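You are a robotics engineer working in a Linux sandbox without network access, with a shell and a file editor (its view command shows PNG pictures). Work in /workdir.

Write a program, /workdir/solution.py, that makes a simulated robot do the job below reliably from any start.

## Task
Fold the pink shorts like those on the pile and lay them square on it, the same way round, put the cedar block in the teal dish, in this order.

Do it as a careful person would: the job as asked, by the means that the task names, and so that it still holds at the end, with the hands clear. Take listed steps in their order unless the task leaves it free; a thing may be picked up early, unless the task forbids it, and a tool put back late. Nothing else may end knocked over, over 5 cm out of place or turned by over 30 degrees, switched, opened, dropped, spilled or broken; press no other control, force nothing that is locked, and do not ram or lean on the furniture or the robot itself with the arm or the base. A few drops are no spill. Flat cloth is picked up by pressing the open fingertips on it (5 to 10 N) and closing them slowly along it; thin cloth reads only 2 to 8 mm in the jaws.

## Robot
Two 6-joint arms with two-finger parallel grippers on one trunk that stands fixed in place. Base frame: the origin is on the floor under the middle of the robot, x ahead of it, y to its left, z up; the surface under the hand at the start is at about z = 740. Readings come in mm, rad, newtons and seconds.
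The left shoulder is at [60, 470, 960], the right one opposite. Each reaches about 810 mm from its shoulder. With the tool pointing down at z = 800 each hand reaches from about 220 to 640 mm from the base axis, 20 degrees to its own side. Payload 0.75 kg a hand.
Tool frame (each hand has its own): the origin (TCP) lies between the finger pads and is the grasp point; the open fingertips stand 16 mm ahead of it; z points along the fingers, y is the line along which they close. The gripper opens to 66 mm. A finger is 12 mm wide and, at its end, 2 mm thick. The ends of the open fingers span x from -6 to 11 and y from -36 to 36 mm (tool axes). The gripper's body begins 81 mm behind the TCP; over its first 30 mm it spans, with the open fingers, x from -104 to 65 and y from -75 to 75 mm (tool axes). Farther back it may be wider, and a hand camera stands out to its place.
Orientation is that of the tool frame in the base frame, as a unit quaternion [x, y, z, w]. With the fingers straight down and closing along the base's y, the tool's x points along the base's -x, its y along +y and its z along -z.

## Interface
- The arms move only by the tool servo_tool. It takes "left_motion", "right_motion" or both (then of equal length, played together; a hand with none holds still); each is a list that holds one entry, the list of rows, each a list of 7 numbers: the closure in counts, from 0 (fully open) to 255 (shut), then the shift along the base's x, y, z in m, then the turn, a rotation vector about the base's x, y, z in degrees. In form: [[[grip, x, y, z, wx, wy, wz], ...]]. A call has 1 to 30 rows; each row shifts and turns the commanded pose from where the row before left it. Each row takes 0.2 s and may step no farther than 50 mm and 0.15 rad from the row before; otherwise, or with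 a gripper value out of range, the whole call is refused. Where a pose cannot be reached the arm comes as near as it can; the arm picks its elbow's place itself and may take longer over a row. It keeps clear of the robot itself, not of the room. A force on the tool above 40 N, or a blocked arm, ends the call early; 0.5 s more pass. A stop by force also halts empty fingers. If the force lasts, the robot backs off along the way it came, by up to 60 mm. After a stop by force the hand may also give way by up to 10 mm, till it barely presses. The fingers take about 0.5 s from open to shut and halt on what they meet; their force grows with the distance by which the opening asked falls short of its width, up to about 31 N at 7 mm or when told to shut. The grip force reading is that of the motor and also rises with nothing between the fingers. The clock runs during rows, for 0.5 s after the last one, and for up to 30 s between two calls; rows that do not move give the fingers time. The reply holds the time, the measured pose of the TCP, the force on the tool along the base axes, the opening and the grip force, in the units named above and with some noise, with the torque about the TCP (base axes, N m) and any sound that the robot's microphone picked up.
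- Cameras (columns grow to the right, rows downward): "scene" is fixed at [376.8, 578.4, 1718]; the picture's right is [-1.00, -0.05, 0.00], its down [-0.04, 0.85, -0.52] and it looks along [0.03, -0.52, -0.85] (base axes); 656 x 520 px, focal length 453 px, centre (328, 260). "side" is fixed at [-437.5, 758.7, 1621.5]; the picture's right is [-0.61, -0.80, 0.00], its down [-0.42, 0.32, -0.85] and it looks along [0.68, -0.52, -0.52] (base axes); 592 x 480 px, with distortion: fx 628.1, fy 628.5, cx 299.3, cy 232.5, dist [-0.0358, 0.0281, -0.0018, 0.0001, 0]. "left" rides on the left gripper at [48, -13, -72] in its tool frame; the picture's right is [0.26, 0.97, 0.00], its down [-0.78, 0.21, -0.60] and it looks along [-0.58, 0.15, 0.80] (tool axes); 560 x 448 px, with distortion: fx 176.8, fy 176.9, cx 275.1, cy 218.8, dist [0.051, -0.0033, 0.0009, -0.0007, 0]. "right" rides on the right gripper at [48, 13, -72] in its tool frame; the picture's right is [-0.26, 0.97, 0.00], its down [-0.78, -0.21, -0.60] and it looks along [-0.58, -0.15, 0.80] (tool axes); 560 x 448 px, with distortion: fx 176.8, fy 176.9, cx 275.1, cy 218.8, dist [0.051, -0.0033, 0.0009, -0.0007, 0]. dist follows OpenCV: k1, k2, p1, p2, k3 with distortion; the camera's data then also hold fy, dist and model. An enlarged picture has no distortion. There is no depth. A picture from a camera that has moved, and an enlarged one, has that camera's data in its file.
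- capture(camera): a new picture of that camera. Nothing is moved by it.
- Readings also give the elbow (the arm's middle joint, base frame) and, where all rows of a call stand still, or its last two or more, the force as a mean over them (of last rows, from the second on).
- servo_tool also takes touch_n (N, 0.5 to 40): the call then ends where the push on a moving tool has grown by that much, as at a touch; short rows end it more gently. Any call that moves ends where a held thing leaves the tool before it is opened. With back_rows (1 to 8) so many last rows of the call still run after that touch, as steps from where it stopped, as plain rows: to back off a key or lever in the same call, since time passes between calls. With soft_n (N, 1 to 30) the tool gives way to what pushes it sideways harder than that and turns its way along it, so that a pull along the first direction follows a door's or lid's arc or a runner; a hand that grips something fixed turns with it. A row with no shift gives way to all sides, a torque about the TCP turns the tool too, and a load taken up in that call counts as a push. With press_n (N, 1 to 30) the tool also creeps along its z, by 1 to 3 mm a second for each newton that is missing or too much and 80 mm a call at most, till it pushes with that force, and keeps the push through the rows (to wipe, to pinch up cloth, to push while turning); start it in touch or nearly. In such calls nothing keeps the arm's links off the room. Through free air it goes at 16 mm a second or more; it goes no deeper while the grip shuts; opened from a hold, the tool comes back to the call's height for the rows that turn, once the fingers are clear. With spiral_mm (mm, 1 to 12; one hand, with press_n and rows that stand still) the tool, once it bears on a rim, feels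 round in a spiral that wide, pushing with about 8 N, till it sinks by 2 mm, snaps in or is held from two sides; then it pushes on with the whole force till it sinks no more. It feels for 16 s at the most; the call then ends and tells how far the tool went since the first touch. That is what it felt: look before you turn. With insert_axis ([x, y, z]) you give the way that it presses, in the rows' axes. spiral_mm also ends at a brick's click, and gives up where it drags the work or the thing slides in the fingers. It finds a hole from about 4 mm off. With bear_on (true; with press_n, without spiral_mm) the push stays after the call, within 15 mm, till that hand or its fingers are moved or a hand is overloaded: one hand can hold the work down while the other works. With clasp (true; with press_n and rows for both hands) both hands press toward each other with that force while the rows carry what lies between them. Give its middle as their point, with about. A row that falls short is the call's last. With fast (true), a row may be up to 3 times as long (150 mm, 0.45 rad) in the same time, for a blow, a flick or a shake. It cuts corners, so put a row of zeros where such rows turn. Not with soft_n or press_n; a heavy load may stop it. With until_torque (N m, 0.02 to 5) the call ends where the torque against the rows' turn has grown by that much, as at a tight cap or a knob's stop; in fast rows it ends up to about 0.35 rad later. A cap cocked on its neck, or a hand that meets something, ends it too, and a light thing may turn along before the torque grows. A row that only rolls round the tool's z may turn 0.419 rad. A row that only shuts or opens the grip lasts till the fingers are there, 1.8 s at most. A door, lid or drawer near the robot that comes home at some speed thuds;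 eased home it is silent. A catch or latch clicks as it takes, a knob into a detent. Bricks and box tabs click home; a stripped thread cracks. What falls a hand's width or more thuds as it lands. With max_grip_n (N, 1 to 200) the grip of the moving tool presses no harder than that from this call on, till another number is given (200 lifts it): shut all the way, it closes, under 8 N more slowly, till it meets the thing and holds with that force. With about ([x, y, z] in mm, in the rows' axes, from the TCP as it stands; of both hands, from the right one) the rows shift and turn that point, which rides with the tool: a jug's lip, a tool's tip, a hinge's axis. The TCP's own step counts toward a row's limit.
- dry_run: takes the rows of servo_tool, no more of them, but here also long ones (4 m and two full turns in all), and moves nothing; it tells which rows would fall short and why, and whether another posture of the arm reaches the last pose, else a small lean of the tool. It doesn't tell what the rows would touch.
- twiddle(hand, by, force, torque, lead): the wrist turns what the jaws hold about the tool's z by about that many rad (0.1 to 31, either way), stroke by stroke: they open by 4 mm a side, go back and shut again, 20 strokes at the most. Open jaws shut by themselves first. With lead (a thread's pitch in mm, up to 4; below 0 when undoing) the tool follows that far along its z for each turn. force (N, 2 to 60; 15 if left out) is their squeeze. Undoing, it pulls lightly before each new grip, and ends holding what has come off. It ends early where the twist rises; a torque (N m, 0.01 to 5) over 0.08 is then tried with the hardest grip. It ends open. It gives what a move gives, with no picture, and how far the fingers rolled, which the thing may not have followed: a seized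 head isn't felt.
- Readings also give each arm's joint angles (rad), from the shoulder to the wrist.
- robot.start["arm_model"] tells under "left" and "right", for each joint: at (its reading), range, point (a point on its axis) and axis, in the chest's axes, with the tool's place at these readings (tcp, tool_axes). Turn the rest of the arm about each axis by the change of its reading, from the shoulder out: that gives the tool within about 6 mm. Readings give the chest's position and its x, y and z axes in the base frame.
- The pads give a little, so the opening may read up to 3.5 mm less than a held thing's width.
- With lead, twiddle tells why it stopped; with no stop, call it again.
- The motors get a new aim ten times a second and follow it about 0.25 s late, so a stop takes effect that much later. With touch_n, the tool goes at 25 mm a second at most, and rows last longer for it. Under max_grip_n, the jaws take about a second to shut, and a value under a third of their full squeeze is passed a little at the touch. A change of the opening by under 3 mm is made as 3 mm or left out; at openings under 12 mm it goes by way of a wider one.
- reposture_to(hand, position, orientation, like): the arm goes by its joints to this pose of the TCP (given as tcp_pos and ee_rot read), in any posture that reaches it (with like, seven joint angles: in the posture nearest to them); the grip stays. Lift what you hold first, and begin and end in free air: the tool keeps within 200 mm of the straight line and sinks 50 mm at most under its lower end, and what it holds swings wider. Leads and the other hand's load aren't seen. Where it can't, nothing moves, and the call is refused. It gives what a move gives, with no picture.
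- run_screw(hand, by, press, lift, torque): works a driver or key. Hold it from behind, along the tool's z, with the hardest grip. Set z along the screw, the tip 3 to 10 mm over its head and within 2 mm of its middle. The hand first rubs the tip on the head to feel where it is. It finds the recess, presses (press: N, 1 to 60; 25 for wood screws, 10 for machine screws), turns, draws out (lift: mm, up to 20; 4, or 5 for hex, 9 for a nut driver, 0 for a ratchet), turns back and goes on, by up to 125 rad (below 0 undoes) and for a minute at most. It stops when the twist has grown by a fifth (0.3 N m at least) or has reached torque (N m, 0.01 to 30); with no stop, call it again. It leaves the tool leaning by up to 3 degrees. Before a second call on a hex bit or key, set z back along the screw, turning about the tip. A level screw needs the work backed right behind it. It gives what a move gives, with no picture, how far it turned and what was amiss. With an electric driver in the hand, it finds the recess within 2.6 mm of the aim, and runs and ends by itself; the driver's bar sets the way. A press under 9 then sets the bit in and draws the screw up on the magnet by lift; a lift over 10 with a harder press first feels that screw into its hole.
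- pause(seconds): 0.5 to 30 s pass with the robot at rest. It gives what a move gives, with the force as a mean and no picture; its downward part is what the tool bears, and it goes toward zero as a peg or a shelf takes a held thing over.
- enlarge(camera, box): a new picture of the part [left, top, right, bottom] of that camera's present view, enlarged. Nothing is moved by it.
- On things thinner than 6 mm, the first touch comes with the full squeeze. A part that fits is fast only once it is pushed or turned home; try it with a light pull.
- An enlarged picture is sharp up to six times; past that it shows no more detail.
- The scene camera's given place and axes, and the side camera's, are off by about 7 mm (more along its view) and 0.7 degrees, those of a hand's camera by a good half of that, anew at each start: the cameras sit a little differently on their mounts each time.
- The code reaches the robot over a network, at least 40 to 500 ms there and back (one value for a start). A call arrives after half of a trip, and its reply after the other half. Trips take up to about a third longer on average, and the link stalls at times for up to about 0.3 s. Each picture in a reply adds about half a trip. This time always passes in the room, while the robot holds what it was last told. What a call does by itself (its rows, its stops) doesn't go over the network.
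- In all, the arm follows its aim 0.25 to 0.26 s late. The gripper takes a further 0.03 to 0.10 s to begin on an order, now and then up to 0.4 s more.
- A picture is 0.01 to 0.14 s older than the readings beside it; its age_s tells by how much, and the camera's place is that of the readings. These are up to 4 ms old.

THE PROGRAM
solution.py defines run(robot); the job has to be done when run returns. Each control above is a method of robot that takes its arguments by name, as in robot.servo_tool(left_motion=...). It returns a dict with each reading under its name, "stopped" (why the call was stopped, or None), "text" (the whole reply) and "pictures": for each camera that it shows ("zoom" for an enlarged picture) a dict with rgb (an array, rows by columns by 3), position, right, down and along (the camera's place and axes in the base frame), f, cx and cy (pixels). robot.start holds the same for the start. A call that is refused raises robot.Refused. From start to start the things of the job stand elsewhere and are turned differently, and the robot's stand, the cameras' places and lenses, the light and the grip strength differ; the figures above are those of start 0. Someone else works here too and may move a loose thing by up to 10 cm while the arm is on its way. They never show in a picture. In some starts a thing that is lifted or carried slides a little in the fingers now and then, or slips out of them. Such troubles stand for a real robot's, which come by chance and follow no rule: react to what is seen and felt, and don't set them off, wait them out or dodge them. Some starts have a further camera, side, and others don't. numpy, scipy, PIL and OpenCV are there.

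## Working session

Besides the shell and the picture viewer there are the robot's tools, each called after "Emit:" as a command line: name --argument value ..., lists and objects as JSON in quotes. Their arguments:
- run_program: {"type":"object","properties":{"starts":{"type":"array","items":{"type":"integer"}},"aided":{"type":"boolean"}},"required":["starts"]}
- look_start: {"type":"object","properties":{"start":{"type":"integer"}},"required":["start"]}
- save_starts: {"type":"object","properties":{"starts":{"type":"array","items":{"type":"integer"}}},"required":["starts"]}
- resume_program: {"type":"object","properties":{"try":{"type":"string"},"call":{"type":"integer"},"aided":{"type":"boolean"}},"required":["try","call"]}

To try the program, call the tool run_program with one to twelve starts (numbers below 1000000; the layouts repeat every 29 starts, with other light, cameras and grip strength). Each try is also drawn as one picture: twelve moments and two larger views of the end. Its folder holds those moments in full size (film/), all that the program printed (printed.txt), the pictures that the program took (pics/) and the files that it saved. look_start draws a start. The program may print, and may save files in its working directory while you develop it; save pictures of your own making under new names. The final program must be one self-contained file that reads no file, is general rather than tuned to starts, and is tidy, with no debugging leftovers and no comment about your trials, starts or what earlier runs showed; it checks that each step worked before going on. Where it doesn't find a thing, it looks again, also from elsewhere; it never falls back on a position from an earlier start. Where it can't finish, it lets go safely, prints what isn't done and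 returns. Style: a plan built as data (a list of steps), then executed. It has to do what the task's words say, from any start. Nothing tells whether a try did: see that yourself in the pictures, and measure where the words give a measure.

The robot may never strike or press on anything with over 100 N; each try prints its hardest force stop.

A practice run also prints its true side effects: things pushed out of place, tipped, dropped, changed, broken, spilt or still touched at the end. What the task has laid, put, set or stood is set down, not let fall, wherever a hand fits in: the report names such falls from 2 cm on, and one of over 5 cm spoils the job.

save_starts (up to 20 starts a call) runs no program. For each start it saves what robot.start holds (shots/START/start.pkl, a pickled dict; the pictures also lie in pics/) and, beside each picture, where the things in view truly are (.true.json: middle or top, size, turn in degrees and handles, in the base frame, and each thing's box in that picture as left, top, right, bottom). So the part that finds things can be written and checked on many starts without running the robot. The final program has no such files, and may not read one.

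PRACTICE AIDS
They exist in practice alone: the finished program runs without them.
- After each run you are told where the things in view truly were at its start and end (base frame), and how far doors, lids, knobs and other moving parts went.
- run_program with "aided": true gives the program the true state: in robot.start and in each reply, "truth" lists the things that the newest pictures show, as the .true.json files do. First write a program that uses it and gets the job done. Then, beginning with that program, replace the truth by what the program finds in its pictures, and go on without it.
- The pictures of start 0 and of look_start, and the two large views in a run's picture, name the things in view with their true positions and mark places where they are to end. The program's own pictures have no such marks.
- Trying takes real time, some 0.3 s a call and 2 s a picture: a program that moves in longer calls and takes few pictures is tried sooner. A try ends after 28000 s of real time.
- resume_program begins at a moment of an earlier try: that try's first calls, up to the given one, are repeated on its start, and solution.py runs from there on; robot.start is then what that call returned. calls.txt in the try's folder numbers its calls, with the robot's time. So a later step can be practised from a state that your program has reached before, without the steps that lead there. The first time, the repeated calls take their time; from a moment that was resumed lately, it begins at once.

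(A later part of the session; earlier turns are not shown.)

```bash
cd /workdir; ls; ls dev; cat dev/lib.py
```

```text
dev
pics
runs
shots
solution.py
start0
__pycache__
cal.py
cal28.pkl
cal3.pkl
cal7.pkl
calrun.py
exp008.py
exp012.py
exp013.py
geo.py
lg.sh
lib.py
m0.png
m1.png
m2.png
m3.png
mont.py
mv.py
sum.py
tab.py
v.png
v1.png
import numpy as np, time, os, sys, pickle
from scipy.spatial.transform import Rotation as Rot, Slerp
DOWN=Rot.from_quat([0,1,0,0])
SH={'left':np.array([60,470,960.]),'right':np.array([60,-470,960.])}
def att(yaw=0, lean=0, toward=0):
    """fingers down, turned by yaw about z, then leaning so that the tips point toward the azimuth"""
    a=np.radians(toward)
    return Rot.from_rotvec(np.radians(lean)*np.array([np.sin(a),-np.cos(a),0]))*Rot.from_euler('z',yaw,degrees=True)*DOWN
def margin(h,p,R):
    z=R.as_matrix()[:,2]; w=np.asarray(p,float)-199.7*z-SH[h]
    r=np.hypot(w[0],w[1]); d=np.linalg.norm(w)
    if d>=605: return 585-d
    al=np.arctan2(r,w[2])-np.arccos((305.8**2+d*d-300**2)/(2*305.8*d))
    el=305.8*np.array([np.sin(al)*w[0]/r,np.sin(al)*w[1]/r,np.cos(al)])
    bend=np.arccos(np.clip((w-el)@z/300,-1,1))
    return min(585-d,(1.40-al)*300,(2.05-bend)*200)
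def reach(h,p,R0,m=3):
    """R0, leant outward from the shoulder by as little as it takes to reach p"""
    d=np.asarray(p)-SH[h]; a=np.arctan2(d[1],d[0]); ax=np.array([np.sin(a),-np.cos(a),0]); best=None
    for l in range(0,70):
        R=Rot.from_rotvec(np.radians(l)*ax)*R0; g=margin(h,p,R)
        if g>=m: return R
        if best is None or g>best[0]: best=(g,R)
    return best[1]
def rz(d): return Rot.from_euler('z',d,degrees=True)
def uv(th):
    a=np.radians(th); return np.array([np.cos(a),np.sin(a),0]),np.array([-np.sin(a),np.cos(a),0])
def cnt(w): return 255*(1-w/66)
def ang(d): return float(np.degrees(np.arctan2(d[1],d[0])))
def lean_for(h,p,yaw,toward=None,m=5):
    if toward is None:
        d=np.asarray(p)-SH[h]; toward=np.degrees(np.arctan2(d[1],d[0]))
    best=None
    for l in range(0,66,1):
        R=att(yaw,l,toward); g=margin(h,p,R)
        if g>=m: return R
        if best is None or g>best[0]: best=(g,R)
    return best[1]
LOG=None
def print(*a,**k):
    global LOG
    if LOG is None: LOG=open('log.txt','w')
    LOG.write(' '.join(map(str,a))+'\n'); LOG.flush()
class Bot:
    def __init__(s,robot):
        s.robot=robot; s.r=robot.start; s.t0=time.time(); s.n=0
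        s.cmd={h:s.pose(h) for h in SH}; s.grip={h:0 for h in SH}
        s.truth={}; s.note(s.r)
        s.start=int(os.getcwd().split('start')[-1].split('_')[0])
    def note(s,r):
        for t in r.get('truth') or []: s.truth.setdefault(t['name'],{}).update(t)
    def pose(s,h): return np.array(s.r[h+'_tcp_pos']),Rot.from_quat(s.r[h+'_ee_rot'])
    def log(s,tag,hs):
        r=s.r
        for h in hs:
            print(f"{tag} {h[0]} t={r['t']} W={time.time()-s.t0:.0f} p={np.round(r[h+'_tcp_pos']).astype(int).tolist()} c={s.cmd[h][0].round().astype(int).tolist()} dR={np.degrees((s.pose(h)[1]*s.cmd[h][1].inv()).magnitude()):.1f} F={np.round(r[h+'_contact_force']).astype(int).tolist()} w={r[h+'_grip_width']} g={r[h+'_grasp_force']}", (r['stopped'] or '')[:90], ' | '.join(l[:150] for l in r['text'].split('\n') if ': [' not in l and not l.startswith(('t:','left_g','right_g','stopped','stops so'))), flush=True)
    def play(s,tag,paths,**kw):
        """paths: hand -> list of (p,R,grip), one per row"""
        n=max(len(v) for v in paths.values())
        paths={h:v+[v[-1]]*(n-len(v)) for h,v in paths.items()}
        for i in range(0,n,30):
            args={}
            for h,v in paths.items():
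                p,R=s.cmd[h]; rows=[]
                for q,Q,g in v[i:i+30]:
                    rows.append([float(g),*((np.asarray(q)-p)/1000).tolist(),*np.degrees((Q*R.inv()).as_rotvec()).tolist()]); p,R=np.asarray(q,float),Q
                args[h+'_motion']=[rows]; s.cmd[h]=(p,R); s.grip[h]=g
            s.r=s.robot.servo_tool(**args,**kw)
            for h in paths:
                if s.r['stopped'] or 'press_n' in kw or h+' hand out of reach' in s.r['text']: s.cmd[h]=s.pose(h)
            s.log(tag,paths)
            if s.r['stopped']: break
        return s.r['stopped']
    def line(s,h,way,step=40,turn=0.13):
        """way: list of (p,R,grip); None keeps"""
        p,R=s.cmd[h]; g=s.grip[h]; out=[]
        for w in way:
            q=p if w[0] is None else np.asarray(w[0],float); Q=R if len(w)<2 or w[1] is None else w[1]; k=g if len(w)<3 or w[2] is None else w[2]
            rv=(Q*R.inv()).as_rotvec()
            n=max(1,int(np.ceil(max(np.linalg.norm(q-p)/step,np.linalg.norm(rv)/turn))))
            for i in range(1,n+1): out.append((p+(q-p)*i/n,Rot.from_rotvec(rv*i/n)*R,g+(k-g)*i/n))
            p,R,g=q,Q,k
        return out
    def go(s,tag,h,*way,step=40,**kw): return s.play(tag,{h:s.line(h,way,step)},**kw)
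    def snap(s,*cams):
        for c in cams or ('scene','side'):
            try: r=s.robot.capture(camera=c)
            except s.robot.Refused: continue
            s.note(r)
        t=s.truth.get('pink shorts',{})
        print('   shorts',*[np.array(t.get(k)).astype(int).tolist() for k in('centre','own_corners','neck','top_z')],t.get('lies_open'),'pile',s.truth.get('folded blue shorts',{}).get('centre'),flush=True)

    def both(s,tag,way,step=40,**kw):
        """way: list of dicts hand -> (p,R,grip); the hands reach each together"""
        hs=set().union(*way); cur={h:(*s.cmd[h],s.grip[h]) for h in hs}; out={h:[] for h in hs}
        for w in way:
            nxt={}
            for h in hs:
                p,R,g=cur[h]; v=tuple(w.get(h,()))+(None,)*3
                q=p if v[0] is None else np.asarray(v[0],float)
                Q=R if v[1] is None else v[1]
                if isinstance(Q,(int,float)): Q=lean_for(h,q,Q)
                nxt[h]=(q,Q,g if v[2] is None else v[2])
                if margin(h,q,Q)<-8: print('   !! reach',tag,h,q.round(),round(margin(h,q,Q)))
            n=max(1,*[int(np.ceil(max(np.linalg.norm(nxt[h][0]-cur[h][0])/step,(nxt[h][1]*cur[h][1].inv()).magnitude()/0.14))) for h in hs])
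            for h in hs:
                (p,R,g),(q,Q,k)=cur[h],nxt[h]; rv=(Q*R.inv()).as_rotvec()
                out[h]+=[(p+(q-p)*i/n,Rot.from_rotvec(rv*i/n)*R,g+(k-g)*i/n) for i in range(1,n+1)]
            cur=nxt
        return s.play(tag,out,**kw)
    def press(s,spots,depth=10,open_=0,high=70):
        """spots: hand -> (tip xyz, R)"""
        P={h:tcp_for(t,R) for h,(t,R) in spots.items()}
        s.both('over',[{h:(P[h]+[0,0,dz],spots[h][1],open_) for h in P} for dz in (high,12)],step=48)
        C={}
        for h in P:
            e=P[h]-s.pose(h)[0]; e[2]=0; C[h]=P[h]+0.8*e
        s.both('press',[{h:(C[h]+[0,0,dz],) for h in P} for dz in (3,-depth/2,-depth)])
    def shut(s,hs,rows=4,to=255):
        paths={h:[(s.cmd[h][0],s.cmd[h][1],g) for g in np.linspace(s.grip[h],to,rows+1)[1:]] for h in hs}
        if s.play('shut',paths): s.play('shut',{h:[(*s.cmd[h],to)] for h in hs})
    def pinch(s,spots,depth=10,rows=4,open_=0,high=70):
        s.press(spots,depth,open_,high); s.shut(list(spots),rows)
    def release(s,hs,up=70,off=None,g=0):
        off=off or {}
        s.shut(hs,1,g)
        s.both('up',[{h:(s.cmd[h][0]+[0,0,up]+off.get(h,0),None,g) for h in hs}])
    def park(s,hs=('left','right')):
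        s.both('park',[{h:([220,720*(1 if h=='left' else -1),1080],att(45 if h=='left' else -45),0) for h in hs}],step=48)
def tcp_for(tip,R):
    m=R.as_matrix(); low=min(m[2,0]*11,m[2,0]*-6)
    return np.asarray(tip,float)-16*m[:,2]-[0,0,low]
def aim(h,tip,yaw0,spread=30,m=3,maxlean=45):
    """closing line level and near yaw0; least skew and lean that reach"""
    best=None
    for dy in np.arange(-spread,spread+1,5):
        for l in range(-maxlean,maxlean+1,3):
            R=att(yaw0+dy,l,yaw0+dy); g=min(margin(h,tcp_for(tip,R)+[0,0,z],R) for z in(-10,60))
            c=abs(dy)+0.6*abs(l)+20*max(0,m-g)
            if best is None or c<best[0]: best=(c,R,g,dy,l)
    return best[1:]

def room(h,tip,M):
    """how far (mm or the like) the arm is from its limits with the fingertips at tip; M: (...,3,3)"""
    z=M[...,2]; w=np.asarray(tip,float)-215.7*z-SH[h]; d=np.linalg.norm(w,axis=-1); az=np.arctan2(w[...,1],w[...,0])
    al=np.arctan2(np.hypot(w[...,0],w[...,1]),w[...,2])-np.arccos(np.clip((305.8**2+d*d-300**2)/(2*305.8*d),-1,1))
    el=305.8*np.stack([np.sin(al)*np.cos(az),np.sin(al)*np.sin(az),np.cos(al)],-1); f=w-el; f/=np.linalg.norm(f,axis=-1,keepdims=True)
    side=np.stack([-np.sin(az),np.cos(az),0*az],-1); dot=lambda a,b:(a*b).sum(-1)
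    bend=np.arccos(np.clip(dot(f,z),-1,1)); j5=np.arctan2(dot(z,side),dot(z,np.cross(side,f)))
    n=np.cross(f,z); j7=np.arctan2(dot(np.cross(n,M[...,1]),z),dot(n,M[...,1]))
    return np.min([585-d,(1.40-al)*300,(2.1-bend)*200,(bend-0.15)*200,(1.9-abs(j5))*100,(2.9-abs(j7))*100],axis=0)
def fit(h,tip,R0,cheap,dear,ratio=3,m=6,span=(60,45)):
    """R0 turned as little as it takes to reach tip, rather about the axis cheap than about dear"""
    a,b=np.meshgrid(np.arange(-span[0],span[0]+1,2.),np.arange(-span[1],span[1]+1,1.5)); a,b=a.ravel(),b.ravel()
    Q=Rot.from_rotvec(np.radians(a)[:,None]*cheap)*Rot.from_rotvec(np.radians(b)[:,None]*dear)*R0
    g=room(h,tip,Q.as_matrix()); i=np.argmin(np.hypot(a,ratio*b)+10*np.maximum(0,m-g))
    if g[i]<0 or abs(b[i])>8: print('   fit',h,np.round(tip),a[i],b[i],round(g[i]))
    return Q[i]
```

```bash
cd /workdir; cat dev/exp013.py; cat dev/sum.py; cat dev/geo.py; cat dev/mv.py; cat dev/cal.py
```

```text
import sys; sys.path.insert(0,'/workdir/dev')
from lib import *
L,Rr='left','right'
def P3(p,z): return np.array([p[0],p[1],z],float)
def about(u,deg): return Rot.from_rotvec(np.radians(deg)*np.asarray(u))
def zax(R): return R.as_matrix()[:,2]
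def least(h,tip,R,axis,lo=0,hi=80,m=8):
    best=None
    for a in np.arange(lo,hi+np.sign(hi-lo),np.sign(hi-lo)*2):
        Q=about(axis,a)*R; g=margin(h,tip-16*zax(Q),Q)
        if g>=m: return Q
        if best is None or g>best[0]: best=(g,Q)
    return reach(h,tip-16*zax(best[1]),best[1])
class Stop(Exception): pass
def shorts(b):
    T=b.truth['pink shorts']; return np.array(T['own_corners']),P3(T['neck'],742)
def pile(b):
    b.note(b.robot.capture(camera='right')); b.note(b.robot.capture(camera='scene'))
    B=b.truth['folded blue shorts']; Y=b.truth.get('folded yellow shorts',{}); print('PILE',B['centre'],B['yaw']+90,Y.get('centre'),Y.get('yaw'))
    return np.array(B['centre']),B['yaw']+90
def tip(b,h): return b.pose(h)[0]+16*zax(b.pose(h)[1])
def held(b,hs):
    if any(b.r[h+'_grip_width']<1 for h in hs): raise Stop('empty')
UN,UF=62,432
def join(b):
    C,S=shorts(b); xh,yc=C[0][0],S[1]
    N=np.array([232,min(yc,45),742.])
    for th in range(0,22):
        if aim(L,N+(UF-UN)*uv(th)[0],th,10,8,36)[1]>=8: break
    th=max(th,min(8,(yc-N[1])/6))
    print('theta',th); u,v=uv(th); up=85; R=att(0,16,180)
    b.press({L:([xh+up,yc+155,742],R),Rr:([xh+up,yc-155,742],R)},depth=9)
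    off={h:b.cmd[h][0]-[xh+up,yc+s*155,742] for h,s in((L,1),(Rr,-1))}
    b.both('join',[{h:(N+(up-UN)*u+s*w*v+off[h],rz(th)*R) for h,s in((L,1),(Rr,-1))} for w in(150,98 if b.start in(33,7,37,10) else 114)],step=12)
    b.both('up',[{h:(b.cmd[h][0]+[15,0,40],) for h in SH}]); b.snap('scene')
    return N
def halve(b,N):
    C,S=shorts(b); th=ang(S-N); u,v=uv(th); H=C[:2].mean(0); print('H',H,'N',N,'th',th)
    F=S-(480-UF)*u
    while aim(L,F,th,15,3)[1]<0: F-=4*u
    RF,_,dy,l=aim(L,F,th,15,3); RN=att(th,16,th+180); print('far',F,dy,l,'overhang',np.linalg.norm(S-F))
    b.both('sep',[{L:(F+[-70,130,130],RF),Rr:(N+[15,-40,90],RN)}])
    b.press({L:(F,RF),Rr:(N,RN)},high=50); b.snap(Rr,L); b.shut([Rr,L],8); held(b,[L])
    D=np.linalg.norm(tip(b,L)-tip(b,Rr))+4
    def w(n,f,rl=0,rr=0):
        n=np.array(n,float); d=np.array(f,float)-n; f=n+D*d/np.linalg.norm(d); t=ang(d); u,v=uv(t); Q=rz(t-th)
        QL=fit(L,f,about(u,-rl)*Q*RF,u,v); QR=fit(Rr,n,about(u,-rr)*Q*RN,u,v)
        return {L:(f-16*zax(QL),QL),Rr:(n-16*zax(QR),QR)}
    for k in range(4):
        b.both('test',[w(P3(N+[5,0,0],815),P3(F,800))],step=20); b.snap(Rr,'scene')
        if b.r['right_grip_width']>3: break
        b.both('back',[w(P3(N,750),P3(F,770))],step=25); b.shut([Rr],2,0); b.go('up',Rr,(b.cmd[Rr][0]+[0,0,40],))
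        b.press({Rr:(N,RN)},high=30); b.snap(Rr); b.shut([Rr],8)
    else: raise Stop('legs')
    dish=b.truth['teal dish']['centre']; yF=min(205,dish[1]-110)
    An,Af=np.array([255,-190,1003.]),np.array([570,-35,940.]); Bn,Bf=np.array([255,178,754.]),np.array([620,yF,754.])
    M=lambda s,t:(P3(An+(Bn-An)*s,(An+(Bn-An)*t)[2]),P3(Af+(Bf-Af)*s,(Af+(Bf-Af)*t)[2]))
    b.both('lift',[w(P3(N+[20,0,0],920),P3(F,880)),w(P3(N+[25,0,0],1045),P3(F,975)),w(An+[0,0,42],Af+[0,0,35],25,20)],step=35); b.snap('scene'); held(b,SH)
    b.both('lay',[w(*M(0,0),25,20),w(*M(.25,.2),30,20),w(*M(.55,.58),30,15),w(*M(.85,.93),25,0),w(Bn,Bf,22,0)],step=30); b.snap('scene')
    th1=ang(Bf-Bn); u,v=uv(th1)
    b.shut([L,Rr],1,cnt(36))
    b.both('sweep',[{h:(b.cmd[h][0]+v*12+[0,0,12],reach(h,b.cmd[h][0]+v*12,b.cmd[h][1])) for h in SH},{h:(b.cmd[h][0]+[0,0,110],reach(h,b.cmd[h][0]+[0,0,110],b.cmd[h][1])) for h in SH}])
    b.both('off',[{L:([380,120,1060],att(0),0),Rr:([300,-420,1000],att(0),0)}]); b.snap('scene',L)
    return th1
def push(b,goal,yaw,side):
    c,t=pile(b); u,v=uv(t); d=(goal-c)*[1,1,0]; n=-side*v; dist=np.linalg.norm(d); e=d/dist
    al=np.clip((e@u)/max(e@n,0.3)*158,-70,70); R=att(t-90,22 if side>0 else 12,t-side*90)
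    loc=-al*u+side*(158+(5 if side<0 else 0)+2)*v
    T=lambda p,R:tcp_for(P3(p,746),R)
    b.go('over',Rr,(T(c+loc+side*25*v,R)+[0,0,110],R,0),(T(c+loc+side*25*v,R)+[0,0,15],))
    z=b.pose(Rr)[0][2]-b.cmd[Rr][0][2]; dz=np.array([0,0,-z*0.7])
    Q=rz(yaw-t); end=goal+Q.apply(loc)
    b.go('push',Rr,(T(c+loc+side*20*v,R)+dz,),(T(c+loc,R)+dz,),(T(end,Q*R)+dz,Q*R),step=20)
    b.go('up',Rr,(b.cmd[Rr][0]+side*20*v+[0,0,10],),(b.cmd[Rr][0]+side*25*v+[0,0,120],),([300,-400,1020],att(0)))
    return pile(b)
def cross(b,th1,c,pt):
    C,S=shorts(b); W=C[2:].mean(0); print('th1',th1,ang(S-W)-90,ang(S-C[:2].mean(0))-33.4); u,v=uv(th1)
    pu,pv=uv(pt); corner=c-139*pu+158*pv; kv,cv=38,228
    K=S-280*u-kv*v; Cc=S-280*u-cv*v
    RK=att(th1-90,36,th1-90); RC=fit(Rr,Cc,att(th1-90),u,v)
    b.both('sep',[{L:(K+[0,130,130],RK),Rr:(Cc+[-20,-110,130],RC)}])
    b.press({L:(K,RK),Rr:(Cc,RC)},high=50); b.snap(L,Rr); b.shut([L,Rr],8); b.snap('scene'); held(b,SH)
    D=np.linalg.norm(tip(b,L)-tip(b,Rr))+8
    def w(k,t,pitch=0):
        u,v=uv(t); Q=about(v,-pitch)*rz(t-th1); QL=fit(L,k,Q*RK,v,Q.apply(uv(th1)[0])); QR=fit(Rr,k-D*v,Q*RC,v,Q.apply(uv(th1)[0]))
        return {L:(k-16*zax(QL),QL),Rr:(k-D*v-16*zax(QR),QR)}
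    at=lambda a,z:P3(corner+a*pu-(kv+2)*pv,z)
    b.both('lift2',[w(P3(K,800),th1),w(P3(K,1050),th1,25),w(at(235,1060),pt,45)],step=35); b.snap(); held(b,SH)
    b.both('lay2',[w(at(235,1020),pt,45),w(at(190,980),pt,45),w(at(125,915),pt,35)],step=30); b.snap('scene')
    b.both('lay2',[w(at(35,820),pt,10),w(at(10,792),pt,0)],step=30); b.snap('scene')
    b.shut([L,Rr],1,cnt(40))
    b.both('up',[{L:(b.cmd[L][0]+[0,60,70],),Rr:(b.cmd[Rr][0]+[0,0,100],)}])
    b.both('off',[{L:([300,420,1000],att(0),0),Rr:([280,-330,1080],att(0),0)}]); b.snap('scene',Rr)
    report(b)
def report(b):
    c,pt=pile(b); pu,pv=uv(pt); corner=c-139*pu+158*pv; C,S=shorts(b); T=b.truth['pink shorts']
    f=lambda p:[round((p-corner)@pu),round((p-corner)@pv),round(p[2])]
    print('RESULT hems',f(C[0]),f(C[1]),'waist',f(C[2]),f(C[3]),'S',f(np.array(T['neck'])),{k:T[k] for k in T if k in('size','top_z','yaw')})
def run(robot):
    b=Bot(robot); b.go('in',Rr,([330,-470,1020],att(0),0)); c0,t0=pile(b)
    try:
        N=join(b); th1=halve(b,N)
        pt=10; pu,pv=uv(pt); c,t=push(b,np.array([265,-145,764])+139*pu-158*pv,pt-5,-1)
        cross(b,th1,c,t)
    except Stop as e: print('STOP',e); b.snap()
import sys,re
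run=sys.argv[1]
for s in sys.argv[2:]:
    out=[]; L=open(f'/workdir/runs/{run}_start{s}/log.txt').read().split('\n'); prev=''
    for l in L:
        t=l.split()
        if not t: continue
        m=re.search(r' w=([\d.]+)',l)
        if t[0] in('test','lift2','lift') or (t[0]=='shut' and m and float(m[1])<15): out.append(f"{t[0][0]}{t[0][-1] if t[0][-1].isdigit() else ''}{t[1]}{m[1]}")
        if 'out of reach' in l and (t[1]=='l')==('left hand out' in l): out.append('<'+t[0]+' '+t[1]+' '+l[l.index('can:')+5:][:52]+'>')
        if 'stopped in' in l and t[0]!='shut': out.append('<'+t[0]+' '+t[1]+' '+l[l.index('stopped in')+11:][:50]+'>')
        if t[0]=='shorts' and prev=='off' : out.append('\n   '+re.sub(r', ',',',l[l.index('[['):l.index(' pile')])+'\n  ')
        if t[0] in('RESULT','STOP'): out.append(l.replace(', ',','))
        prev=t[0] if t[0]!='fit' else prev
    print(s,' '.join(out))
import numpy as np, cv2, pickle, json, glob
def project(cam, P):
    P=np.asarray(P,float); d=P-np.asarray(cam['position'])
    x=d@np.asarray(cam['right']); y=d@np.asarray(cam['down']); z=d@np.asarray(cam['along'])
    z=np.where(z<1,np.nan,z)
    x=x/z; y=y/z
    if 'dist' in cam:
        k1,k2,p1,p2,k3=cam['dist']; r2=x*x+y*y
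        r2=np.where(r2>5,np.nan,r2)
        g=1+k1*r2+k2*r2**2+k3*r2**3
        x,y=x*g+2*p1*x*y+p2*(r2+2*x*x), y*g+p1*(r2+2*y*y)+2*p2*x*y
    return np.stack([cam['f']*x+cam['cx'], cam.get('fy',cam['f'])*y+cam['cy']],-1)
def top(cam, z=742, x=(100,900), y=(-800,600), s=1.5):
    xs=np.arange(x[1],x[0],-s); ys=np.arange(y[1],y[0],-s)
    X,Y=np.meshgrid(xs,ys,indexing='ij')
    uv=np.nan_to_num(project(cam,np.stack([X,Y,np.full_like(X,z)],-1)),nan=-10).astype(np.float32)
    return cv2.remap(cam['rgb'],uv[...,0],uv[...,1],cv2.INTER_LINEAR)
def grid(im,x=(100,900), y=(-800,600), s=1.5, step=100):
    im=im.copy()
    for X in range(int(np.floor(x[0]/step))*step+step,x[1],step):
        r=int((x[1]-X)/s); im[r]=im[r]*0.6+100; cv2.putText(im,str(X),(0,r),0,0.4,(255,255,0),1)
    for Y in range(int(np.floor(y[0]/step))*step+step,y[1],step):
        c=int((y[1]-Y)/s); im[:,c]=im[:,c]*0.6+100; cv2.putText(im,str(Y),(c,12),0,0.4,(255,255,0),1)
    return im
def load(path):
    c=json.load(open(path[:-4]+'.json')); c['rgb']=cv2.imread(path)[...,::-1].copy(); return c
def truth(i):
    th={}
    for f in glob.glob(f'/workdir/shots/{i}/pics/*.true.json'):
        for t in json.load(open(f))['things']: th.setdefault(t['name'],{}).update(t)
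    return th
def start(i): return pickle.load(open(f'/workdir/shots/{i}/start.pkl','rb'))
import sys,glob,cv2,numpy as np
sys.path.insert(0,'/workdir/dev')
from geo import *
# usage: mv.py cam cols width run[:i,j,k] ...   cam may be scene/side/left/right/top
cam,cols,W=sys.argv[1],int(sys.argv[2]),int(sys.argv[3]); ims=[]
for a in sys.argv[4:]:
    run,_,sel=a.partition(':'); c='scene' if cam=='top' else cam
    fs=sorted(glob.glob(f'/workdir/runs/{run}/pics/*_{c}.png'))
    if sel: fs=[fs[int(i)] for i in sel.split(',') if -len(fs)<=int(i)<len(fs)]
    for f in fs:
        p=load(f)
        if cam=='top': im=grid(top(p,746,(120,820),(-720,480),1.5),(120,820),(-720,480),1.5)
        else:
            im=p['rgb']
            if cam in('scene','side'):
                P=np.array([[x,y,z] for x in(170,720) for y in(-560,380) for z in(740,950)]); uv=project(p,P)
                lo=np.maximum(np.nanmin(uv,0),0).astype(int); hi=np.minimum(np.nanmax(uv,0),im.shape[1::-1]).astype(int)
                im=im[lo[1]:hi[1],lo[0]:hi[0]]
        H=int(W*(0.585 if cam=='top' else 0.8)); s=min(W/im.shape[1],H/im.shape[0])
        im=cv2.resize(im,None,fx=s,fy=s,interpolation=cv2.INTER_AREA if s<1 else cv2.INTER_CUBIC); o=np.zeros((H,W,3),np.uint8); o[:im.shape[0],:im.shape[1]]=im[:H,:W]
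        cv2.putText(o,run.split('_')[0]+'/'+run.split('start')[1]+' '+f.split('/')[-1][:3],(4,H-6),0,0.45,(0,255,0),1); ims.append(o)
while len(ims)%cols: ims.append(ims[0]*0)
cv2.imwrite('/workdir/dev/v.png',np.vstack([np.hstack(ims[i:i+cols]) for i in range(0,len(ims),cols)])[...,::-1])
import sys; sys.path.insert(0,'/workdir/dev')
from geo import *
from scipy.optimize import least_squares
from scipy import ndimage as ni
from scipy.spatial.transform import Rotation as Rot
def magenta(rgb,s=1.0):
    a=cv2.GaussianBlur(rgb.astype(np.float32),(0,0),s)+12; l=np.log(a); return l[...,0]+l[...,2]-2*l[...,1],a
def moved(cam,x):
    c=dict(cam); Q=Rot.from_rotvec(np.radians(x[:3]))
    for k in('right','down','along'): c[k]=Q.apply(cam[k])
    c['position']=np.array(cam['position'])+x[3:]; return c
def outline(cam,xh,yc):
    im=top(cam,744,(xh-30,xh+510),(yc-350,yc+350),1); m,_=magenta(im); k=(m>0.2).astype(np.uint8)
    c=max(cv2.findContours(k,cv2.RETR_EXTERNAL,cv2.CHAIN_APPROX_NONE)[0],key=len)[:,0]
    return np.c_[510-c[:,1],350-c[:,0]].astype(float),im
HALF=np.array([(192,0),(187,9),(176,16),(160,20),(0,36),(0,317),(172,301),(192,286),(220,285),(262,277),(325,258),(398,224),(441,199),(480,197),(480,0)],float)
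def template(xh,yc,step=4):
    P=np.vstack([HALF,HALF[-2::-1]*[1,-1]]); out=[]; nor=[]
    for a,b in zip(P[:-1],P[1:]):
        n=max(1,int(np.linalg.norm(b-a)/step)); d=(b-a)/np.linalg.norm(b-a)
        for i in range(n): out.append(a+(b-a)*(i+.5)/n); nor.append([-d[1],d[0]])
    out=np.array(out); return np.c_[out+[xh,yc],np.full(len(out),744.)],np.c_[nor,np.zeros(len(out))]
def fitcam(cam,xh,yc,x0=None):
    m,a=magenta(cam['rgb']); P,N=template(xh,yc); bright=a.sum(2)
    dark=ni.binary_dilation(bright<0.4*np.percentile(bright,70),iterations=3)
    x=np.zeros(6) if x0 is None else x0.copy()
    for w in (30,20,12,6,4,4):
        c=moved(cam,x); p=project(c,P); q=project(c,P+N); t=project(c,P+np.c_[-N[:,1],N[:,0],N[:,2]])-p
        n=np.c_[t[:,1],-t[:,0]]; n*=np.sign(((q-p)*n).sum(1))[:,None]; n/=np.linalg.norm(n,axis=1)[:,None]
        s=np.arange(-w,w+.1,.5); S=np.nan_to_num(p[:,None]+s[None,:,None]*n[:,None],nan=-99)
        v=ni.map_coordinates(m,[S[...,1],S[...,0]],order=1,cval=np.nan); dk=ni.map_coordinates(dark.astype(float),[S[...,1],S[...,0]],order=0,cval=1)
        g=v[:,:-4]-v[:,4:]; g[(dk[:,:-4]+dk[:,4:])>0]=0; g=np.nan_to_num(g); i=g.argmax(1); ok=g.max(1)>0.18
        E=p+s[i+2][:,None]*n
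        f=lambda x:np.r_[np.nan_to_num(((project(moved(cam,x),P[ok])-E[ok])*n[ok]).sum(1)),x[3:]/12,x[:3]/10]
        r=least_squares(f,x,loss='cauchy',f_scale=max(w/6,.7)); x=r.x
    return x,ok.sum(),np.median(abs(r.fun))
```

View /workdir/start0/pics/000_scene.png

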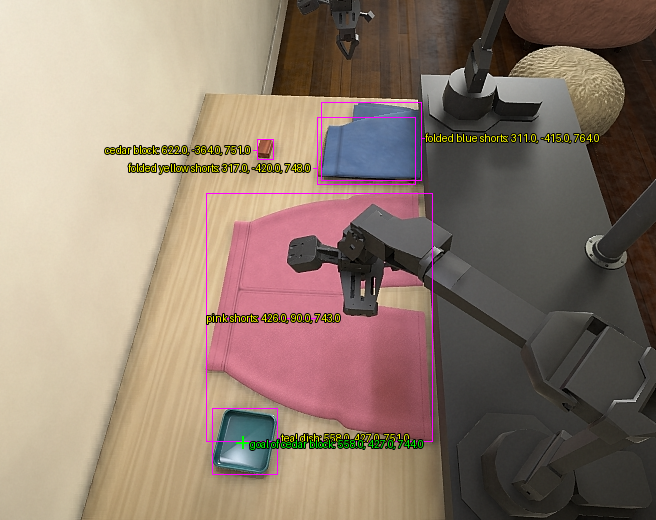

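```bash
cd /workdir; python3 dev/sum.py 013 33 3 7 28 37 8 10 19; ls runs/013_start3 runs/013_start3/film; cat shots/3/pics/000_scene.true.json | head -c 3000; cat dev/exp012.py | tail -20
```

```text
33 sr8.3 sl5.1 tl4.8 tr6.9 ll4.6 lr6.9 
   [[201,-66,754],[192,-44,740],[617,96,742],[683,24,747]] [682,218,752] 773 0.51
   sl8.5 sr5.1 l2l6.9 l2r4.8 
   [[441,-372,773],[470,-347,782],[481,-279,773],[538,-307,781]] [540,-115,795] 815 0.31
   RESULT hems [150,-253,773] [183,-233,782] waist [204,-167,773] [256,-204,781] S [288,-15,795] {'top_z': 815.0}
3 sr7.8 sl6.9 tr3.7 tl3.9 lr3.5 ll3.5 
   [[187,-72,746],[191,-56,741],[623,90,742],[668,4,749]] [678,199,757] 767 0.51
   sl6.4 sr7.1 l2r6.4 l2l6.2 
   [[417,-382,774],[443,-345,784],[454,-275,773],[488,-303,784]] [491,-108,790] 812 0.29
   RESULT hems [155,-263,774] [185,-230,784] waist [206,-162,773] [236,-195,784] S [266,-2,790] {'top_z': 812.0}
7 sr6.6 sl4.8 tl4.8 tr3.4 ll4.6 lr3.4 
   [[210,-80,765],[213,-63,741],[629,121,742],[688,22,749]] [689,216,756] 768 0.52
   sl6.2 sr7.7 l2l6.0 l2r7.1 
   [[427,-391,773],[452,-376,788],[476,-250,773],[501,-284,781]] [467,-97,790] 807 0.3
   RESULT hems [151,-275,773] [179,-266,788] waist [231,-148,773] [247,-187,781] S [256,3,790] {'top_z': 807.0}
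28 sr6.6 sl9.0 tr3.1 tl5.9 lr3.1 ll5.9 
   [[202,-78,755],[212,-54,741],[678,51,741],[684,11,753]] [686,208,758] 764 0.52
   sl5.9 sr4.7 l2r4.3 l2l5.1 
   [[456,-380,773],[463,-356,787],[492,-261,773],[524,-314,783]] [515,-119,791] 808 0.32
   RESULT hems [166,-264,773] [178,-242,787] waist [224,-154,773] [246,-212,783] S [274,-19,791] {'top_z': 808.0}
37 sr7.8 sl8.6 sr3.1 sl2.2 tl2.2 tr3.1 ll2.2 lr3.0 
   [[272,-167,744],[146,-20,742],[568,32,743],[585,35,741]] [660,179,753] 789 0.56
   sl3.1 sr4.1 l2l3.1 l2r4.0 
   [[291,-388,773],[364,-101,741],[460,-146,773],[497,-238,773]] [480,-216,781] 822 0.37
   RESULT hems [49,-252,773] [161,22,741] waist [250,-36,773] [274,-133,773] S [260,-108,781] {'top_z': 822.0}
8 sr4.3 sl8.6 tr4.3 tl3.5 lr4.3 ll3.5 
   [[185,-71,755],[181,-56,741],[650,40,741],[670,0,752]] [665,197,758] 775 0.53
   sl7.8 sr7.8 l2r3.5 l2l5.9 
   [[422,-372,775],[428,-187,773],[475,-230,773],[532,-295,784]] [506,-101,780] 811 0.32
   RESULT hems [139,-247,775] [174,-65,773] waist [214,-115,773] [260,-188,784] S [264,7,780] {'top_z': 811.0}
10 <join l row 11 (row 11: the arm would meet the robot's body;> <press l row 4 (row 4: joint 2 at its end (1 is at the should> sr2.1 sl7.2 tl6.6 tr1.8 sr3.0 tl6.6 tr3.0 sr8.4 tl6.6 tr7.2 ll0.0 <lift l row 12 (left hand): the held thing left the tool; > lr6.9 <lift r row 12 (left hand): the held thing left the tool; > STOP empty
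19 <join l row 11 (row 11: the arm would meet the robot's body;> sr7.0 sl12.2 sr0.0 sl5.7 tl5.5 tr0.0 sr6.9 tl5.4 tr3.4 ll4.6 lr3.4 
   [[217,-69,761],[234,-61,741],[598,172,742],[689,42,750]] [681,235,765] 770 0.52
   sl0.0 sr4.5 STOP empty
runs/013_start3:
calls.txt
film
film.png
log.txt
pics
printed.txt
solution.py

runs/013_start3/film:
00_0s.png
01_11s.png
02_19s.png
03_33s.png
04_43s.png
05_50s.png
06_65s.png
07_80s.png
08_86s.png
09_93s.png
10_100s.png
11_102s.png
{"time_s": 0.0, "things": [{"name": "pink shorts", "centre": [426.0, 90.0, 743.0], "corners": [[668.0, 289.0, 746.0], [188.0, 407.0, 746.0], [188.0, -227.0, 746.0], [667.0, -105.0, 750.0]], "top_z": 757.0, "own_corners": [[188.0, -227.0, 746.0], [188.0, 407.0, 746.0], [668.0, 289.0, 746.0], [667.0, -105.0, 750.0]], "lies_open": 1.0, "neck": [668.0, 90.0, 743.0], "box": [243, 200, 496, 422]}, {"name": "cedar block", "centre": [638.0, -433.0, 751.0], "size": [55.0, 36.0, 22.0], "yaw": -116.0, "tilt": 0, "foot_top_z": [740.0, 762.0], "box": [264, 150, 282, 167]}, {"name": "teal dish", "top": [612.0, 424.0, 744.0], "size": [96.0, 96.0], "yaw": -82.0}, {"name": "folded blue shorts", "centre": [359.0, -423.0, 764.0], "size": [317.0, 278.0, 16.0], "yaw": -89.0, "tilt": 0, "foot_top_z": [756.0, 772.0], "box": [320, 129, 408, 190]}, {"name": "folded yellow shorts", "centre": [365.0, -428.0, 748.0], "size": [317.0, 278.0, 16.0], "yaw": -92.0, "tilt": 0, "foot_top_z": [740.0, 756.0], "box": [317, 134, 412, 192]}, {"name": "teal dish", "centre": [612.0, 424.0, 751.0], "size": [110.0, 110.0, 22.0], "yaw": -82.0, "tilt": 0, "foot_top_z": [740.0, 762.0], "box": [235, 404, 301, 476]}]}    at=lambda a,z:P3(corner+a*pu-(kv-8)*pv,z)
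    b.both('lift2',[w(P3(K,800),th1),w(P3(K,1070),th1,20),w(at(255,1075),pt,35)],step=35); b.snap(); held(b,SH)
    b.both('lay2',[w(at(255,1040),pt,35),w(at(190,990),pt,35),w(at(120,925),pt,25)],step=30); b.snap('scene')
    b.both('lay2',[w(at(25,825),pt,5),w(at(5,792),pt,0)],step=30); b.snap('scene')
    b.shut([L,Rr],1,cnt(40))
    b.both('up',[{L:(b.cmd[L][0]+[0,60,70],),Rr:(b.cmd[Rr][0]+[0,0,100],)}])
    b.both('off',[{L:([300,420,1000],att(0),0),Rr:([280,-330,1080],att(0),0)}]); b.snap('scene',Rr)
    report(b)
def report(b):
    c,pt=pile(b); pu,pv=uv(pt); corner=c-139*pu+158*pv; C,S=shorts(b); T=b.truth['pink shorts']
    f=lambda p:[round((p-corner)@pu),round((p-corner)@pv),round(p[2])]
    print('RESULT hems',f(C[0]),f(C[1]),'waist',f(C[2]),f(C[3]),'S',f(np.array(T['neck'])),{k:T[k] for k in T if k in('size','top_z','yaw')})
def run(robot):
    b=Bot(robot); c0,t0=pile(b)
    try:
        N=join(b); th1=halve(b,N)
        pt=8; pu,pv=uv(pt); c,t=push(b,np.array([252,-150,764])+139*pu-158*pv,pt,-1)
        cross(b,th1,c,t)
        push(b,c0,t0,1); b.go('off',Rr,([280,-560,1080],)); b.snap('scene',Rr); report(b)
    except Stop as e: print('STOP',e); b.snap()
```

```bash
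cd /workdir; python3 dev/mv.py top 3 520 013_start3:0,1,2,3,4,5,6,7,8,9,10,11; ls runs/013_start3/pics | grep png | tr '\n' ' '
```

```text
000_left.png 000_right.png 000_scene.png 000_side.png 002_right.png 003_scene.png 009_scene.png 014_right.png 015_left.png 019_right.png 020_scene.png 022_scene.png 024_scene.png 029_scene.png 030_left.png 031_right.png 032_scene.png 037_right.png 038_scene.png 043_left.png 044_right.png 047_scene.png 049_scene.png 050_side.png 052_scene.png 054_scene.png 059_scene.png 060_right.png 061_right.png 062_scene.png 
```

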